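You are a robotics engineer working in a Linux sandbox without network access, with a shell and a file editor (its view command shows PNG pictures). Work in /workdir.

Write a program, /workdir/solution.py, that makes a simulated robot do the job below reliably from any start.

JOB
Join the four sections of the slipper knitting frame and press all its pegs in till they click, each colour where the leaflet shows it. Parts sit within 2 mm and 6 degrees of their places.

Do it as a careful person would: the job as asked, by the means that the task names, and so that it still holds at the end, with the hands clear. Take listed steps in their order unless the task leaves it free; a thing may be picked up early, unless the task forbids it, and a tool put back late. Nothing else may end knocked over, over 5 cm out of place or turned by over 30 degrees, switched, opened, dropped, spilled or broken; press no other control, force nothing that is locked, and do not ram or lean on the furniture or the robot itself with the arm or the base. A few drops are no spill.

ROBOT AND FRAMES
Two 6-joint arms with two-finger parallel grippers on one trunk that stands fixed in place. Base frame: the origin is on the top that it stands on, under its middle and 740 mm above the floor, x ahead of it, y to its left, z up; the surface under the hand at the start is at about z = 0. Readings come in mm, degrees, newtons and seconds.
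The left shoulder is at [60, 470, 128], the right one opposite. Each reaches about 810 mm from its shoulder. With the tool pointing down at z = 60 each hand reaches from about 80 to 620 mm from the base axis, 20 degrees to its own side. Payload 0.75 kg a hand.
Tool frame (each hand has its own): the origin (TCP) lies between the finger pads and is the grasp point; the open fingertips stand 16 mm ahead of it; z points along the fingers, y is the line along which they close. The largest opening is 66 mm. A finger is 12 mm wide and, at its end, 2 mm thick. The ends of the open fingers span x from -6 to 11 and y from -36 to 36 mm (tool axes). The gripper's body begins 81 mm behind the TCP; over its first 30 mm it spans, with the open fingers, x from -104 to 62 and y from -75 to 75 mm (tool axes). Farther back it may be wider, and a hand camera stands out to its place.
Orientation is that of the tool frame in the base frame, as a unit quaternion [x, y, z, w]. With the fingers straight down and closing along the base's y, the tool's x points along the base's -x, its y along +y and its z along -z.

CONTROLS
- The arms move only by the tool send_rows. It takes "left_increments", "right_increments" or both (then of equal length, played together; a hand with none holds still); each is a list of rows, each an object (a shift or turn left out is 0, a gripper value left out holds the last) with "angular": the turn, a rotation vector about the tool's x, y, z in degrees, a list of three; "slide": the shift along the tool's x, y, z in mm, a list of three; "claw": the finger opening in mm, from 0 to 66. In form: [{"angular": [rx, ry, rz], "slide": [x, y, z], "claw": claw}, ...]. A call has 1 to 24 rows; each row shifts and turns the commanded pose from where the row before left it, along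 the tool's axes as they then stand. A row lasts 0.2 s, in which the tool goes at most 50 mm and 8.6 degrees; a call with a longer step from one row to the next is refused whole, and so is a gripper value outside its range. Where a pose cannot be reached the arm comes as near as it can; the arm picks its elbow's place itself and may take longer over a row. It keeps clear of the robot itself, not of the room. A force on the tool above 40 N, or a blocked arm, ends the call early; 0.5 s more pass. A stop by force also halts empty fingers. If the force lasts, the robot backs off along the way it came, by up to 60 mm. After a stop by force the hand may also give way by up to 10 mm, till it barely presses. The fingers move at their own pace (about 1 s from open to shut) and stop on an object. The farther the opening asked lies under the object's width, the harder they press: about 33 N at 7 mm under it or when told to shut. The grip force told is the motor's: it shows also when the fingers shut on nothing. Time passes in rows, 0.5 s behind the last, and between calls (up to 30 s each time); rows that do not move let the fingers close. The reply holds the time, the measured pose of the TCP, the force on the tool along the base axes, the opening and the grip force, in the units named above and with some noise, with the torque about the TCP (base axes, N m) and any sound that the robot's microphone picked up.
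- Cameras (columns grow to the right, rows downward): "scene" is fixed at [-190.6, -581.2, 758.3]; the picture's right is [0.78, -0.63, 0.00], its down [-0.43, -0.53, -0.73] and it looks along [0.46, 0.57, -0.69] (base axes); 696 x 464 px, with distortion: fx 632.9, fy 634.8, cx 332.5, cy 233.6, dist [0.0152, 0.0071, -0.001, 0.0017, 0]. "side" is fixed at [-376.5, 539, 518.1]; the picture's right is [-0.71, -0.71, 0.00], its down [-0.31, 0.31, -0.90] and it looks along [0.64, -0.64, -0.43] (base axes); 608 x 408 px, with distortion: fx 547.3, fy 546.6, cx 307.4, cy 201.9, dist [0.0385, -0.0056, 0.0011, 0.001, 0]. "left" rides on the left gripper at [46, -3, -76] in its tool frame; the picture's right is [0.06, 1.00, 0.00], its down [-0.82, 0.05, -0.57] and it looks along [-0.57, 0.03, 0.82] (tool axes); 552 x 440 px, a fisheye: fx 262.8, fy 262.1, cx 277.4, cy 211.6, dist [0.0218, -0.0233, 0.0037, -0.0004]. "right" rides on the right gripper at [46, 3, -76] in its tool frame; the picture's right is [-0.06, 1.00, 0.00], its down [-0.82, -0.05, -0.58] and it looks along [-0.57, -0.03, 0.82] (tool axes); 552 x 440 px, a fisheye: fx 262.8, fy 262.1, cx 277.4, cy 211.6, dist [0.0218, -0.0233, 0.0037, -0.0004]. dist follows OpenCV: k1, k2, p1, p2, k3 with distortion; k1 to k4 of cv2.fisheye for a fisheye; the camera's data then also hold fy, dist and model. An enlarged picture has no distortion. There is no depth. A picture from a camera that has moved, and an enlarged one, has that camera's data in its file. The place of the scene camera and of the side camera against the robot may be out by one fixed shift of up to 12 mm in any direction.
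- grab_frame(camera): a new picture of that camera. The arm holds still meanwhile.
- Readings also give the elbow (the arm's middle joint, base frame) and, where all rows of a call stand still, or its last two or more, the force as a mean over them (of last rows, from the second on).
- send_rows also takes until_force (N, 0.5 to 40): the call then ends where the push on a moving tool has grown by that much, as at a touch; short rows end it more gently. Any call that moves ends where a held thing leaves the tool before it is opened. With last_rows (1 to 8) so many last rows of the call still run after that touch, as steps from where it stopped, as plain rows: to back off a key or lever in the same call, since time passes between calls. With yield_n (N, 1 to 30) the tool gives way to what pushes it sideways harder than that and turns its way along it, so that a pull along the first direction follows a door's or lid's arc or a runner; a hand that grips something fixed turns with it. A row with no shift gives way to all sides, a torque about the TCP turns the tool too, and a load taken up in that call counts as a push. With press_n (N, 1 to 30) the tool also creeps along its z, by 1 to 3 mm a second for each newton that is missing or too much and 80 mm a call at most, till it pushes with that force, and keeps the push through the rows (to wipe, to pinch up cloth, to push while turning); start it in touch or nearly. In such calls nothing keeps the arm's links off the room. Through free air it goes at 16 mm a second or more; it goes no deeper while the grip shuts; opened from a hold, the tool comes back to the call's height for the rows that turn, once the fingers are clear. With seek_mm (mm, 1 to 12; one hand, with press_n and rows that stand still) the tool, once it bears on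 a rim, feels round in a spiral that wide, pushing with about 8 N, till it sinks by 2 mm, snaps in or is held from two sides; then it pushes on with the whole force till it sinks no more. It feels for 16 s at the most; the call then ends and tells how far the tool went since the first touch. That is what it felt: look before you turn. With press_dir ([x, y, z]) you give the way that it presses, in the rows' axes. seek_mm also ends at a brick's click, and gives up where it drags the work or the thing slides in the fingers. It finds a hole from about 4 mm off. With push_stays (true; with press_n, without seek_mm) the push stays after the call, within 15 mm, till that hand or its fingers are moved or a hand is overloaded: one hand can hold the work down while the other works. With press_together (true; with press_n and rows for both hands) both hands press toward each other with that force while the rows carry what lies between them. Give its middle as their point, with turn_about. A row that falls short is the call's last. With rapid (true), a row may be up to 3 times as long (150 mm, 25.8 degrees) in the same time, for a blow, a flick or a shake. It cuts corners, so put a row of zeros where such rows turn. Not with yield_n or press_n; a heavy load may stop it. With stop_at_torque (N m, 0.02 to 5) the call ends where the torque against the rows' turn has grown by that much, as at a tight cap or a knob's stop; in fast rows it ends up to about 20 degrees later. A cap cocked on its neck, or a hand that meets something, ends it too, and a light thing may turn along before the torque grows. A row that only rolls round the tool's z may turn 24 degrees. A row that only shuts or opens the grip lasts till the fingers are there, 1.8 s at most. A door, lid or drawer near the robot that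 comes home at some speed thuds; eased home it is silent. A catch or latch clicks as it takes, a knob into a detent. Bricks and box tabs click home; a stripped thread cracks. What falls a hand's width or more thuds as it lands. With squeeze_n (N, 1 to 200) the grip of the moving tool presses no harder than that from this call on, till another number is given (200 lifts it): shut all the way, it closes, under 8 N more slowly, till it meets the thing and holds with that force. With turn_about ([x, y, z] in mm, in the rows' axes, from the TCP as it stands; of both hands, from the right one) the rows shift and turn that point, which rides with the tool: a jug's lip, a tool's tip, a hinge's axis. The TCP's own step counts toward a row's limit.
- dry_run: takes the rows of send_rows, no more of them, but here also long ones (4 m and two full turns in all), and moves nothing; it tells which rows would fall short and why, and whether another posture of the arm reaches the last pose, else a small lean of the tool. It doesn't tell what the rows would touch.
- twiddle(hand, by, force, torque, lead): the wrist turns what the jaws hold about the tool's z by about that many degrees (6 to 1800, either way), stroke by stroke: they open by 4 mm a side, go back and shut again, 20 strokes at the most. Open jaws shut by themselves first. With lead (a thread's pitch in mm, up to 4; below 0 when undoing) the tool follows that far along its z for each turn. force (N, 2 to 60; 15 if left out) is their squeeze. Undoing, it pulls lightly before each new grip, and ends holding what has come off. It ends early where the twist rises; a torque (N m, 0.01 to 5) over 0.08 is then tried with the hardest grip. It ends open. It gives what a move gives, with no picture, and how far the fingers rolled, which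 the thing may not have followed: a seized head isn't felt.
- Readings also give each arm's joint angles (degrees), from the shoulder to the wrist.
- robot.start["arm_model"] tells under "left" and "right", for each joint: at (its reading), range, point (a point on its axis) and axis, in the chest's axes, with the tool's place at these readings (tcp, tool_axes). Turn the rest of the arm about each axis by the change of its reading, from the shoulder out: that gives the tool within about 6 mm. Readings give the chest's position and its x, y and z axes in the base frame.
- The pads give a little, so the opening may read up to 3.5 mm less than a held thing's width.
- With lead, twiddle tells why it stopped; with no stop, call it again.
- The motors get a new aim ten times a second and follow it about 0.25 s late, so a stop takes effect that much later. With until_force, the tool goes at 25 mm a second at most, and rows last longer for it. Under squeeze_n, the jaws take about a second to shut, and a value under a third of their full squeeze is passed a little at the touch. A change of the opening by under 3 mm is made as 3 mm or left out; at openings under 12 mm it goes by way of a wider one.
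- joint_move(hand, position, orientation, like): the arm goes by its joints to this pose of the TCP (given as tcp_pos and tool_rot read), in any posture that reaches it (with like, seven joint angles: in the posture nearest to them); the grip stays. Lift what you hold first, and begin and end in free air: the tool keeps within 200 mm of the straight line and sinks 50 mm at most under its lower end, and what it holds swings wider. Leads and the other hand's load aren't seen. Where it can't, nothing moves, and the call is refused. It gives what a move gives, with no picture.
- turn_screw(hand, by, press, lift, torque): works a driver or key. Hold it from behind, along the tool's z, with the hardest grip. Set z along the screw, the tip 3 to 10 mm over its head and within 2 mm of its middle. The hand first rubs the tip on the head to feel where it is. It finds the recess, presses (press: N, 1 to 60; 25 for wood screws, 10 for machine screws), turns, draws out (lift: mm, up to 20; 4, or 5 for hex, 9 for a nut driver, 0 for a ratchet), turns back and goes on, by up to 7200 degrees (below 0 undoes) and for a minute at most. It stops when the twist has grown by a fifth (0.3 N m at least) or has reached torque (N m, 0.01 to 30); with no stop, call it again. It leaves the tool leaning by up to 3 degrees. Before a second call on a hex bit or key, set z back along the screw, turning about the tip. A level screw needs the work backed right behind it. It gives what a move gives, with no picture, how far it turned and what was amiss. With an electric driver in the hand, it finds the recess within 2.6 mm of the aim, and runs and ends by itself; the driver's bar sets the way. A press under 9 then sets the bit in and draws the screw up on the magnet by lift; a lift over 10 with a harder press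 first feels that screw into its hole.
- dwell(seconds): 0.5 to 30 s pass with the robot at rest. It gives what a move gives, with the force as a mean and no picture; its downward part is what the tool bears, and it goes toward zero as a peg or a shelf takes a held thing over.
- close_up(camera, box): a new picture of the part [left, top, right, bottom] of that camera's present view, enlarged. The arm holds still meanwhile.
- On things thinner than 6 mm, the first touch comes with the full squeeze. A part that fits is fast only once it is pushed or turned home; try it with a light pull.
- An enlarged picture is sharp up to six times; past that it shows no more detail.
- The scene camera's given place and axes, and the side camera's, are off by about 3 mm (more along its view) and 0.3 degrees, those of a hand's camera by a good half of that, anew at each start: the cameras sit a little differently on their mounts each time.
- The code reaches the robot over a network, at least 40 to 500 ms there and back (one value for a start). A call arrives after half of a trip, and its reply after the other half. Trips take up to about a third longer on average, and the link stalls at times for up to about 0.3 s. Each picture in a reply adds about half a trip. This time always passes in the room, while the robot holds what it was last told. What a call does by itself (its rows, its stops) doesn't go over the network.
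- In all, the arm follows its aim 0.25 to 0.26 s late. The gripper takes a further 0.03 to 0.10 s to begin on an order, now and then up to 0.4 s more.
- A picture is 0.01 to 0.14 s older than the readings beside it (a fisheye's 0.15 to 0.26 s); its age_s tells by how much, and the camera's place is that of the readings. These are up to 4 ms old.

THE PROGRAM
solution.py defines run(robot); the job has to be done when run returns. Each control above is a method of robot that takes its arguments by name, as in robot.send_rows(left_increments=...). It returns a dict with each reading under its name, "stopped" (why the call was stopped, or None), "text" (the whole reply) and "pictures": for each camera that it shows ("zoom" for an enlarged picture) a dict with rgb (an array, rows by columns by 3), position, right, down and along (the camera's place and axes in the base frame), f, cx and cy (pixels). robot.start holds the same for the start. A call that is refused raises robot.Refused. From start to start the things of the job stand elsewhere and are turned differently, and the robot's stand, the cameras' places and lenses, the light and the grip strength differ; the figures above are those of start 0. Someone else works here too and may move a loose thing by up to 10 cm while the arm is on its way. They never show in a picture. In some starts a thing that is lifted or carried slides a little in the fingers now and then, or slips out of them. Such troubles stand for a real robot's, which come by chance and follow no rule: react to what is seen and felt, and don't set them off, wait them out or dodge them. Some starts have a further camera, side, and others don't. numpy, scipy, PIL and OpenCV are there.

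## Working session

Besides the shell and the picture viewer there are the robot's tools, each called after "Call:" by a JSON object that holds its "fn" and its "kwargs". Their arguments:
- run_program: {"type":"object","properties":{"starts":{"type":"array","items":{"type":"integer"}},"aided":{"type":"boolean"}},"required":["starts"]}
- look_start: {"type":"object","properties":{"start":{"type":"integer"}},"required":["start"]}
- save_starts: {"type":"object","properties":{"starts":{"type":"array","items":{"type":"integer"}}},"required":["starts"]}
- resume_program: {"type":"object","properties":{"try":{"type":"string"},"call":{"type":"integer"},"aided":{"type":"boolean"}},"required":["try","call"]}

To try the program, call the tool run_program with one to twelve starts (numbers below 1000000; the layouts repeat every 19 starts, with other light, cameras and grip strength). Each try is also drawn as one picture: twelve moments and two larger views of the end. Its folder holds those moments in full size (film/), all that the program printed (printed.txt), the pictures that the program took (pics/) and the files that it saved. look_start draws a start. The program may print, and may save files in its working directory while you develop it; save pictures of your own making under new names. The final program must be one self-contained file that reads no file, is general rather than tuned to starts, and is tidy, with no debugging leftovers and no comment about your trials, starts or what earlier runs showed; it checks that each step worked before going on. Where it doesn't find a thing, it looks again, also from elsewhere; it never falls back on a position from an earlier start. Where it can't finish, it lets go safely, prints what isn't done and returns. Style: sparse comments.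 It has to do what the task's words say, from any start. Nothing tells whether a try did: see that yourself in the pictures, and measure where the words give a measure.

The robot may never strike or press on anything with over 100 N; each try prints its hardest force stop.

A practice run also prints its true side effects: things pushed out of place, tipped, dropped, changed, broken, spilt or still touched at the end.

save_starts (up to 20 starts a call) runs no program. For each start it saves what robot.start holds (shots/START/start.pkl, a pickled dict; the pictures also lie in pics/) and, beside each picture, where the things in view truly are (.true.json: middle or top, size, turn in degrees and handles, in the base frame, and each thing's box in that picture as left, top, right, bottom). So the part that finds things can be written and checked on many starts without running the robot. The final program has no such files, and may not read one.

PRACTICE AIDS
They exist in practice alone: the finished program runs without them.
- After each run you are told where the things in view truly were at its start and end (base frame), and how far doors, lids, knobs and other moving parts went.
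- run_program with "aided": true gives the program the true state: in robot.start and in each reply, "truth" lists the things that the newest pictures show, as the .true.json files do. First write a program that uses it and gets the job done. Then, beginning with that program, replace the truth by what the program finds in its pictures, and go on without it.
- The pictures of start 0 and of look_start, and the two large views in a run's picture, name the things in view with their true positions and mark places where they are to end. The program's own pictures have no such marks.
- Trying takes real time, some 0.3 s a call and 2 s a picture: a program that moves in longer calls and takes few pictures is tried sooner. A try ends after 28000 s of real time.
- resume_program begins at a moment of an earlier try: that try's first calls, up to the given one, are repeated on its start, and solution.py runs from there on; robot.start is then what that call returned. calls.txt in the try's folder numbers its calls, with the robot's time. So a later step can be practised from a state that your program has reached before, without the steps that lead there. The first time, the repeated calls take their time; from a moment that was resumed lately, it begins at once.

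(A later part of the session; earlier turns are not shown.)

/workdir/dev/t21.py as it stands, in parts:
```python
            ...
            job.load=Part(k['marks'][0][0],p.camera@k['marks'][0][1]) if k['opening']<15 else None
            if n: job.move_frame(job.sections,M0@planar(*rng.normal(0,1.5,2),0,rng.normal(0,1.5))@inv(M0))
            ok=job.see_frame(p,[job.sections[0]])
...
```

```bash
cd /workdir/dev; sed -i 's/rng.normal(0,1.5,2),0,rng.normal(0,1.5)/rng.normal(0,3.5,2),0,rng.normal(0,2.5)/' t21.py; python t21.py 19:9:1041 19:9:732 19:18:814 19:17:718 19:17:929 19:6:943 19:13:906 19:13:500-506 19:6:600-606 2>&1 | cut -c1-170
```

```text
9 1041 old [-42.24 174.69  26.52] new [-42.24 174.7   26.53  86.95   0.83] ptp [0.01 0.02 0.04 0.01 0.  ] 0.52
9 732 old [-41.04 174.21  24.85] new [-40.98 174.21  24.93  86.23   0.  ] ptp [0.01 0.   0.02 0.   0.  ] 0.41
18 814 old [-22.53 223.99  25.73] new [-22.46 224.13  25.73  97.4    0.71] ptp [0.04 0.04 0.04 0.05 0.04] 0.46
17 718 old [-46.83 280.47  25.  ] new [-46.85 280.42  25.17  91.52   0.85] ptp [0.04 0.18 0.58 0.04 0.04] 0.54
17 929 old [-48.58 279.64  26.03] new [-48.58 279.64  26.02  91.93   0.82] ptp [0.01 0.   0.01 0.01 0.  ] 0.58
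6 943 old [-51.09 301.11  25.76] new [-51.09 301.11  25.77  90.45   0.8 ] ptp [0.   0.   0.01 0.   0.  ] 0.51
13 906 old [-28.76 297.18  26.08] new [-28.76 297.18  26.08  91.33   0.82] ptp [0.01 0.   0.   0.   0.01] 0.53
[[-22.59 294.66  25.23  89.71   0.28]
 [-22.78 293.99  25.6   89.74   0.57]
 [-22.8  293.98  25.62  89.74   0.58]
 [-22.76 294.    25.58  89.73   0.58]
 [-22.76 293.99  25.58  89.73   0.57]
 [-23.2  292.52  26.12  89.96   0.87]]
13 501 old [-22.46 293.12  25.83] new [-22.77 293.99  25.59  89.74   0.57] ptp [0.6  2.14 0.89 0.25 0.59] 0.78
6 600 old [-48.66 300.06  26.02] new [-48.43 300.01  25.94  89.22   0.67] ptp [0.07 0.04 0.1  0.01 0.  ] 0.4
6 602 old [-48.47 299.82  25.97] new [-48.55 299.89  25.75  89.52   0.67] ptp [0.04 0.01 0.03 0.04 0.01] 0.39
```

```bash
cd /workdir; (nohup bash -c 'for i in $(seq 1 600); do echo $(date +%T) $(free -m | awk "/Mem/{print \$3}") $(ps -eo rss,cmd --sort=-rss | grep -i python | head -12 | awk "{printf \"%d \", \$1/1024}"); sleep 10; done' > /tmp/mem.log 2>&1 &)
```

```text
(no output)
```

Call:
{"fn": "run_program", "kwargs": {"starts": [29,19,21,24,26,27,30,20]}}

```text
start 29: the program ran to its end; ended at 1590 s after 966 calls; force stops 0; side effects: none; picture: runs/020_start29/film.png
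truly, at the start (base frame, mm): lugged frame end middle [370.0, 48.0, 17.0], turned -98.0 degrees; plain frame end middle [302.0, 314.0, 17.0], turned 91.0 degrees; straight frame section middle [201.0, 83.0, 15.0], turned -47.0 degrees; straight frame section middle [232.0, -12.0, 17.0], turned 58.0 degrees; orange frame peg middle [419.0, 235.0, 14.0], turned -180.0 degrees; white frame peg middle [233.0, 132.0, 14.0], turned -149.0 degrees; white frame peg middle [286.0, 124.0, 14.0], turned 62.0 degrees; orange frame peg middle [377.0, -354.0, 6.0], turned -35.0 degrees; white frame peg middle [352.0, 217.0, 14.0], turned 4.0 degrees; white frame peg middle [309.0, 364.0, 14.0], turned 79.0 degrees; orange frame peg middle [307.0, 156.0, 14.0], turned 12.0 degrees; white frame peg middle [231.0, 297.0, 14.0], turned 145.0 degrees; white frame peg middle [246.0, -180.0, 14.0], turned 80.0 degrees; orange frame peg middle [348.0, -209.0, 14.0], turned 134.0 degrees; white frame peg middle [260.0, -232.0, 14.0], turned -177.0 degrees; white frame peg middle [458.0, -200.0, 6.0], turned -180.0 degrees
truly, at the end (base frame, mm): lugged frame end middle [310.0, 286.0, 17.0], turned 90.0 degrees; plain frame end middle [310.0, 178.0, 17.0], turned -91.0 degrees; straight frame section middle [274.0, 227.0, 17.0], turned 90.0 degrees; straight frame section middle [346.0, 226.0, 17.0], turned -90.0 degrees; orange frame peg middle [277.0, 185.0, 38.0], turned -156.0 degrees; white frame peg middle [346.0, 213.0, 38.0], turned -103.0 degrees; white frame peg middle [324.0, 288.0, 38.0], turned 83.0 degrees; orange frame peg middle [343.0, 184.0, 38.0], turned -86.0 degrees; white frame peg middle [347.0, 239.0, 38.0], turned -74.0 degrees; white frame peg middle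 [297.0, 288.0, 38.0], turned 116.0 degrees; orange frame peg middle [344.0, 268.0, 38.0], turned 3.0 degrees; white frame peg middle [324.0, 165.0, 38.0], turned -116.0 degrees; white frame peg middle [274.0, 214.0, 38.0], turned -131.0 degrees; orange frame peg middle [277.0, 268.0, 38.0], turned 152.0 degrees; white frame peg middle [274.0, 240.0, 38.0], turned 174.0 degrees; white frame peg middle [296.0, 165.0, 38.0], turned -65.0 degrees
[]
real 2000 calls 966 t 1590.1

start 19: the program ran to its end; ended at 1527 s after 895 calls; force stops 0; side effects: none; picture: runs/020_start19/film.png
truly, at the start (base frame, mm): lugged frame end middle [157.0, -76.0, 17.0], turned 80.0 degrees; plain frame end middle [153.0, 195.0, 16.0], turned 105.0 degrees; straight frame section middle [192.0, -271.0, 17.0], turned -38.0 degrees; straight frame section middle [219.0, 68.0, 17.0], turned -124.0 degrees; orange frame peg middle [268.0, -108.0, 14.0], turned -90.0 degrees; white frame peg middle [380.0, 131.0, 14.0], turned 126.0 degrees; white frame peg middle [246.0, -16.0, 14.0], turned -147.0 degrees; orange frame peg middle [298.0, -285.0, 14.0], turned -93.0 degrees; white frame peg middle [314.0, 217.0, 14.0], turned -162.0 degrees; white frame peg middle [412.0, 219.0, 9.0], turned 66.0 degrees; orange frame peg middle [346.0, 12.0, 14.0], turned 122.0 degrees; white frame peg middle [238.0, 235.0, 14.0], turned -166.0 degrees; white frame peg middle [309.0, 67.0, 14.0], turned 147.0 degrees; orange frame peg middle [312.0, -324.0, 14.0], turned -98.0 degrees; white frame peg middle [321.0, -19.0, 14.0], turned 131.0 degrees; white frame peg middle [469.0, -297.0, 6.0], turned 113.0 degrees
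truly, at the end (base frame, mm): lugged frame end middle [213.0, 270.0, 17.0], turned 94.0 degrees; plain frame end middle [221.0, 161.0, 17.0], turned -86.0 degrees; straight frame section middle [253.0, 212.0, 17.0], turned 94.0 degrees; straight frame section middle [181.0, 207.0, 17.0], turned 94.0 degrees; orange frame peg middle [181.0, 250.0, 38.0], turned -166.0 degrees; white frame peg middle [252.0, 225.0, 38.0], turned -1.0 degrees; white frame peg middle [254.0, 199.0, 38.0], turned -20.0 degrees; orange frame peg middle [187.0, 165.0, 38.0], turned -104.0 degrees; white frame peg middle [236.0, 149.0, 38.0], turned -91.0 degrees; white frame peg middle [182.0, 194.0, 38.0], turned -34.0 degrees; orange frame peg middle [247.0, 254.0, 38.0], turned 43.0 degrees; white frame peg middle [226.0, 272.0, 38.0], turned 59.0 degrees; white frame peg middle [199.0, 270.0, 38.0], turned -170.0 degrees; orange frame peg middle [254.0, 170.0, 38.0], turned -116.0 degrees; white frame peg middle [180.0, 220.0, 38.0], turned -161.0 degrees; white frame peg middle [208.0, 147.0, 38.0], turned -62.0 degrees
[]
real 1891 calls 895 t 1526.7

start 21: the program ran to its end; ended at 1535 s after 893 calls; force stops 0; side effects: none; picture: runs/020_start21/film.png
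truly, at the start (base frame, mm): lugged frame end middle [248.0, 69.0, 17.0], turned -109.0 degrees; plain frame end middle [225.0, 317.0, 17.0], turned -109.0 degrees; straight frame section middle [208.0, -231.0, 17.0], turned -144.0 degrees; straight frame section middle [170.0, -53.0, 17.0], turned 138.0 degrees; orange frame peg middle [308.0, 226.0, 14.0], turned -122.0 degrees; white frame peg middle [227.0, 388.0, 14.0], turned -73.0 degrees; white frame peg middle [389.0, 303.0, 14.0], turned 96.0 degrees; orange frame peg middle [441.0, -107.0, 6.0], turned -33.0 degrees; white frame peg middle [382.0, 245.0, 14.0], turned 112.0 degrees; white frame peg middle [314.0, 140.0, 14.0], turned -108.0 degrees; orange frame peg middle [196.0, 198.0, 14.0], turned 128.0 degrees; white frame peg middle [303.0, 367.0, 14.0], turned 122.0 degrees; white frame peg middle [385.0, 22.0, 14.0], turned -121.0 degrees; orange frame peg middle [293.0, -138.0, 14.0], turned 180.0 degrees; white frame peg middle [212.0, 231.0, 14.0], turned 69.0 degrees; white frame peg middle [377.0, -272.0, 6.0], turned 144.0 degrees
truly, at the end (base frame, mm): lugged frame end middle [221.0, 233.0, 17.0], turned 90.0 degrees; plain frame end middle [219.0, 125.0, 17.0], turned -90.0 degrees; straight frame section middle [256.0, 173.0, 17.0], turned 89.0 degrees; straight frame section middle [184.0, 173.0, 17.0], turned 89.0 degrees; orange frame peg middle [187.0, 216.0, 38.0], turned 151.0 degrees; white frame peg middle [184.0, 160.0, 38.0], turned -128.0 degrees; white frame peg middle [256.0, 186.0, 38.0], turned 15.0 degrees; orange frame peg middle [186.0, 131.0, 38.0], turned 160.0 degrees; white frame peg middle [256.0, 160.0, 38.0], turned -7.0 degrees; white frame peg middle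 [205.0, 112.0, 38.0], turned -134.0 degrees; orange frame peg middle [254.0, 215.0, 38.0], turned 27.0 degrees; white frame peg middle [207.0, 235.0, 38.0], turned 174.0 degrees; white frame peg middle [184.0, 186.0, 38.0], turned 179.0 degrees; orange frame peg middle [252.0, 131.0, 38.0], turned 7.0 degrees; white frame peg middle [235.0, 235.0, 38.0], turned 98.0 degrees; white frame peg middle [233.0, 112.0, 38.0], turned -76.0 degrees
[]
real 1867 calls 893 t 1535.5

start 24: the program ran to its end; ended at 1826 s after 1056 calls; force stops 0; side effects: none; picture: runs/020_start24/film.png
truly, at the start (base frame, mm): lugged frame end middle [223.0, -155.0, 17.0], turned -95.0 degrees; plain frame end middle [443.0, 179.0, 17.0], turned 178.0 degrees; straight frame section middle [200.0, 144.0, 15.0], turned 53.0 degrees; straight frame section middle [202.0, 37.0, 15.0], turned -29.0 degrees; orange frame peg middle [222.0, -9.0, 14.0], turned -158.0 degrees; white frame peg middle [326.0, 199.0, 14.0], turned -116.0 degrees; white frame peg middle [451.0, 33.0, 12.0], turned -76.0 degrees; orange frame peg middle [410.0, -236.0, 14.0], turned -91.0 degrees; white frame peg middle [326.0, 320.0, 14.0], turned -140.0 degrees; white frame peg middle [283.0, 174.0, 14.0], turned 120.0 degrees; orange frame peg middle [254.0, 135.0, 14.0], turned 140.0 degrees; white frame peg middle [318.0, 270.0, 14.0], turned -132.0 degrees; white frame peg middle [338.0, 85.0, 14.0], turned 168.0 degrees; orange frame peg middle [343.0, -265.0, 14.0], turned 152.0 degrees; white frame peg middle [324.0, 39.0, 14.0], turned -151.0 degrees; white frame peg middle [352.0, -185.0, 14.0], turned 119.0 degrees
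truly, at the end (base frame, mm): lugged frame end middle [283.0, 318.0, 17.0], turned 92.0 degrees; plain frame end middle [287.0, 209.0, 17.0], turned -88.0 degrees; straight frame section middle [322.0, 259.0, 17.0], turned -88.0 degrees; straight frame section middle [250.0, 256.0, 17.0], turned 92.0 degrees; orange frame peg middle [251.0, 298.0, 38.0], turned -150.0 degrees; white frame peg middle [297.0, 320.0, 38.0], turned 108.0 degrees; white frame peg middle [250.0, 243.0, 38.0], turned -151.0 degrees; orange frame peg middle [320.0, 216.0, 38.0], turned -73.0 degrees; white frame peg middle [249.0, 269.0, 38.0], turned -73.0 degrees; white frame peg middle [321.0, 272.0, 38.0], turned 8.0 degrees; orange frame peg middle [317.0, 301.0, 38.0], turned 28.0 degrees; white frame peg middle [270.0, 319.0, 38.0], turned 118.0 degrees; white frame peg middle [322.0, 246.0, 38.0], turned -13.0 degrees; orange frame peg middle [254.0, 214.0, 38.0], turned -154.0 degrees; white frame peg middle [302.0, 196.0, 38.0], turned -90.0 degrees; white frame peg middle [274.0, 195.0, 38.0], turned -78.0 degrees
[]
real 2279 calls 1056 t 1825.9

start 26: the program ran to its end; ended at 1466 s after 870 calls; force stops 0; side effects: none; picture: runs/020_start26/film.png
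truly, at the start (base frame, mm): lugged frame end middle [287.0, 8.0, 17.0], turned -13.0 degrees; plain frame end middle [283.0, 355.0, 17.0], turned -37.0 degrees; straight frame section middle [237.0, -207.0, 17.0], turned 146.0 degrees; straight frame section middle [435.0, 166.0, 17.0], turned -133.0 degrees; orange frame peg middle [486.0, 352.0, 6.0], turned -5.0 degrees; white frame peg middle [299.0, 149.0, 14.0], turned 99.0 degrees; white frame peg middle [244.0, 203.0, 14.0], turned 46.0 degrees; orange frame peg middle [355.0, -220.0, 13.0], turned 151.0 degrees; white frame peg middle [386.0, 71.0, 14.0], turned -116.0 degrees; white frame peg middle [241.0, 101.0, 14.0], turned -178.0 degrees; orange frame peg middle [239.0, 257.0, 14.0], turned 57.0 degrees; white frame peg middle [356.0, 225.0, 14.0], turned 177.0 degrees; white frame peg middle [305.0, -73.0, 14.0], turned -95.0 degrees; orange frame peg middle [422.0, -106.0, 14.0], turned -143.0 degrees; white frame peg middle [414.0, 220.0, 14.0], turned 99.0 degrees; white frame peg middle [517.0, -152.0, 6.0], turned -121.0 degrees
truly, at the end (base frame, mm): lugged frame end middle [262.0, 384.0, 17.0], turned 88.0 degrees; plain frame end middle [257.0, 276.0, 17.0], turned -92.0 degrees; straight frame section middle [295.0, 322.0, 17.0], turned 88.0 degrees; straight frame section middle [223.0, 325.0, 17.0], turned -92.0 degrees; orange frame peg middle [224.0, 284.0, 38.0], turned -97.0 degrees; white frame peg middle [296.0, 335.0, 38.0], turned 22.0 degrees; white frame peg middle [275.0, 385.0, 38.0], turned 83.0 degrees; orange frame peg middle [290.0, 281.0, 38.0], turned -61.0 degrees; white frame peg middle [223.0, 312.0, 38.0], turned -121.0 degrees; white frame peg middle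 [248.0, 386.0, 38.0], turned 71.0 degrees; orange frame peg middle [294.0, 364.0, 38.0], turned 64.0 degrees; white frame peg middle [243.0, 263.0, 38.0], turned -98.0 degrees; white frame peg middle [295.0, 309.0, 38.0], turned -22.0 degrees; orange frame peg middle [228.0, 367.0, 38.0], turned -138.0 degrees; white frame peg middle [224.0, 338.0, 38.0], turned -138.0 degrees; white frame peg middle [270.0, 262.0, 38.0], turned -104.0 degrees
[]
real 1822 calls 870 t 1465.6

start 27: the program ran to its end; ended at 1568 s after 881 calls; force stops 0; side effects: none; picture: runs/020_start27/film.png
truly, at the start (base frame, mm): lugged frame end middle [106.0, 229.0, 16.0], turned -95.0 degrees; plain frame end middle [215.0, 117.0, 17.0], turned -101.0 degrees; straight frame section middle [144.0, -75.0, 17.0], turned 146.0 degrees; straight frame section middle [153.0, 21.0, 17.0], turned 170.0 degrees; orange frame peg middle [306.0, 331.0, 14.0], turned 88.0 degrees; white frame peg middle [251.0, -98.0, 14.0], turned 96.0 degrees; white frame peg middle [334.0, 53.0, 14.0], turned -155.0 degrees; orange frame peg middle [237.0, -166.0, 14.0], turned 96.0 degrees; white frame peg middle [332.0, -19.0, 14.0], turned -171.0 degrees; white frame peg middle [354.0, 328.0, 11.0], turned -43.0 degrees; orange frame peg middle [171.0, -261.0, 14.0], turned 165.0 degrees; white frame peg middle [259.0, 371.0, 13.0], turned -14.0 degrees; white frame peg middle [319.0, 154.0, 14.0], turned -175.0 degrees; orange frame peg middle [260.0, -129.0, 14.0], turned -135.0 degrees; white frame peg middle [141.0, 71.0, 14.0], turned 124.0 degrees; white frame peg middle [285.0, -327.0, 6.0], turned -175.0 degrees
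truly, at the end (base frame, mm): lugged frame end middle [196.0, 251.0, 17.0], turned 94.0 degrees; plain frame end middle [204.0, 143.0, 17.0], turned -87.0 degrees; straight frame section middle [237.0, 193.0, 17.0], turned 94.0 degrees; straight frame section middle [165.0, 188.0, 17.0], turned -86.0 degrees; orange frame peg middle [170.0, 147.0, 37.0], turned -147.0 degrees; white frame peg middle [218.0, 130.0, 38.0], turned -122.0 degrees; white frame peg middle [237.0, 180.0, 38.0], turned 2.0 degrees; orange frame peg middle [231.0, 235.0, 38.0], turned 12.0 degrees; white frame peg middle [236.0, 206.0, 38.0], turned -1.0 degrees; white frame peg middle [191.0, 129.0, 38.0], turned -102.0 degrees; orange frame peg middle [165.0, 230.0, 38.0], turned 150.0 degrees; white frame peg middle [210.0, 253.0, 38.0], turned 59.0 degrees; white frame peg middle [166.0, 175.0, 38.0], turned -161.0 degrees; orange frame peg middle [237.0, 151.0, 38.0], turned -91.0 degrees; white frame peg middle [183.0, 251.0, 38.0], turned 154.0 degrees; white frame peg middle [164.0, 201.0, 38.0], turned -122.0 degrees
[]
real 1889 calls 881 t 1568.0

start 30: the program ran to its end; ended at 1770 s after 913 calls; force stops 0; side effects: none; picture: runs/020_start30/film.png
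truly, at the start (base frame, mm): lugged frame end middle [255.0, -77.0, 17.0], turned -171.0 degrees; plain frame end middle [168.0, 43.0, 17.0], turned 0.0 degrees; straight frame section middle [281.0, 89.0, 17.0], turned 28.0 degrees; straight frame section middle [211.0, -344.0, 15.0], turned 90.0 degrees; orange frame peg middle [296.0, 250.0, 14.0], turned -96.0 degrees; white frame peg middle [409.0, 26.0, 6.0], turned -8.0 degrees; white frame peg middle [250.0, 170.0, 14.0], turned -165.0 degrees; orange frame peg middle [411.0, -326.0, 9.0], turned 5.0 degrees; white frame peg middle [260.0, 21.0, 14.0], turned 153.0 degrees; white frame peg middle [324.0, 334.0, 6.0], turned 93.0 degrees; orange frame peg middle [141.0, -80.0, 6.0], turned 179.0 degrees; white frame peg middle [308.0, 45.0, 14.0], turned 128.0 degrees; white frame peg middle [215.0, -231.0, 14.0], turned 137.0 degrees; orange frame peg middle [345.0, -323.0, 14.0], turned 138.0 degrees; white frame peg middle [203.0, -277.0, 14.0], turned -81.0 degrees; white frame peg middle [286.0, -353.0, 6.0], turned -109.0 degrees
truly, at the end (base frame, mm): lugged frame end middle [240.0, 274.0, 17.0], turned 85.0 degrees; plain frame end middle [232.0, 166.0, 17.0], turned -95.0 degrees; straight frame section middle [200.0, 217.0, 17.0], turned -94.0 degrees; straight frame section middle [272.0, 211.0, 17.0], turned -94.0 degrees; orange frame peg middle [272.0, 253.0, 38.0], turned 21.0 degrees; white frame peg middle [244.0, 151.0, 38.0], turned -126.0 degrees; white frame peg middle [272.0, 224.0, 38.0], turned 17.0 degrees; orange frame peg middle [199.0, 175.0, 38.0], turned 118.0 degrees; white frame peg middle [227.0, 277.0, 38.0], turned 161.0 degrees; white frame peg middle [217.0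, 154.0, 38.0], turned -110.0 degrees; orange frame peg middle [266.0, 169.0, 38.0], turned 86.0 degrees; white frame peg middle [254.0, 274.0, 38.0], turned 53.0 degrees; white frame peg middle [271.0, 198.0, 38.0], turned 2.0 degrees; orange frame peg middle [206.0, 259.0, 38.0], turned 157.0 degrees; white frame peg middle [201.0, 230.0, 38.0], turned 172.0 degrees; white frame peg middle [199.0, 204.0, 38.0], turned -9.0 degrees
[]
real 2050 calls 913 t 1769.6

start 20: the program ran to its end; ended at 1753 s after 944 calls; force stops 0; side effects: none; picture: runs/020_start20/film.png
truly, at the start (base frame, mm): lugged frame end middle [257.0, 161.0, 17.0], turned 87.0 degrees; plain frame end middle [409.0, 285.0, 16.0], turned 152.0 degrees; straight frame section middle [220.0, 19.0, 17.0], turned -105.0 degrees; straight frame section middle [199.0, -278.0, 17.0], turned 111.0 degrees; orange frame peg middle [267.0, -11.0, 14.0], turned 43.0 degrees; white frame peg middle [140.0, -162.0, 6.0], turned 174.0 degrees; white frame peg middle [305.0, 13.0, 14.0], turned 90.0 degrees; orange frame peg middle [417.0, -180.0, 9.0], turned -64.0 degrees; white frame peg middle [227.0, -53.0, 14.0], turned -32.0 degrees; white frame peg middle [337.0, 15.0, 14.0], turned -25.0 degrees; orange frame peg middle [105.0, 77.0, 6.0], turned 178.0 degrees; white frame peg middle [198.0, 266.0, 14.0], turned 93.0 degrees; white frame peg middle [415.0, -125.0, 6.0], turned 10.0 degrees; orange frame peg middle [388.0, -273.0, 14.0], turned 14.0 degrees; white frame peg middle [209.0, -126.0, 14.0], turned 120.0 degrees; white frame peg middle [442.0, -299.0, 6.0], turned 169.0 degrees
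truly, at the end (base frame, mm): lugged frame end middle [233.0, 267.0, 17.0], turned 93.0 degrees; plain frame end middle [237.0, 158.0, 17.0], turned -88.0 degrees; straight frame section middle [199.0, 205.0, 17.0], turned 92.0 degrees; straight frame section middle [271.0, 208.0, 17.0], turned -88.0 degrees; orange frame peg middle [200.0, 247.0, 38.0], turned 110.0 degrees; white frame peg middle [200.0, 192.0, 38.0], turned -1.0 degrees; white frame peg middle [219.0, 268.0, 38.0], turned 107.0 degrees; orange frame peg middle [203.0, 164.0, 38.0], turned -156.0 degrees; white frame peg middle [199.0, 218.0, 38.0], turned -127.0 degrees; white frame peg middle [272.0, 195.0, 38.0], turned -1.0 degrees; orange frame peg middle [267.0, 251.0, 38.0], turned -69.0 degrees; white frame peg middle [246.0, 269.0, 38.0], turned 85.0 degrees; white frame peg middle [224.0, 145.0, 38.0], turned 60.0 degrees; orange frame peg middle [270.0, 166.0, 38.0], turned -20.0 degrees; white frame peg middle [271.0, 221.0, 38.0], turned 0.0 degrees; white frame peg middle [251.0, 146.0, 38.0], turned -121.0 degrees
[]
real 2161 calls 944 t 1753.2
```

```bash
cd /workdir && ls runs | tail -20 && grep -H SETBACK runs/020_start*/log.txt | head -40; wc -l src/*.py; ps aux | grep -c mem.log; tail -3 /tmp/mem.log
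```

```text
018_start3
018_start4
018_start5
018_start6
018_start7
018_start9
019_start10
019_start13
019_start17
019_start18
019_start6
019_start9
020_start19
020_start20
020_start21
020_start24
020_start26
020_start27
020_start29
020_start30
runs/020_start20/log.txt:[103 233] SETBACK the white part was not where it had been
runs/020_start21/log.txt:[242 436] SETBACK the plain part has shifted
runs/020_start24/log.txt:[151 294] SETBACK the white part was not where it had been
runs/020_start24/log.txt:[249 465] SETBACK the straight part was not where it had been
runs/020_start24/log.txt:[262 498] SETBACK the straight part was not where it had been
runs/020_start24/log.txt:[280 546] SETBACK the straight part was not where it had been
runs/020_start24/log.txt:[327 616] SETBACK the straight section is not in its seat
runs/020_start24/log.txt:[344 654] SETBACK the straight part was not where it had been
runs/020_start27/log.txt:[140 280] SETBACK the straight part was not where it had been
runs/020_start29/log.txt:[316 509] SETBACK the plain part would not go in
   248 src/a_geo.py
   235 src/b_shapes.py
   313 src/c_arm.py
    91 src/d_room.py
   280 src/e_see.py
   189 src/f_job.py
   221 src/g_hand.py
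   550 src/h_build.py
  2127 total
1
05:20:15 377 15 4 2 2
05:20:25 379 15 4 2 0
05:20:35 377 15 4 2 2
```

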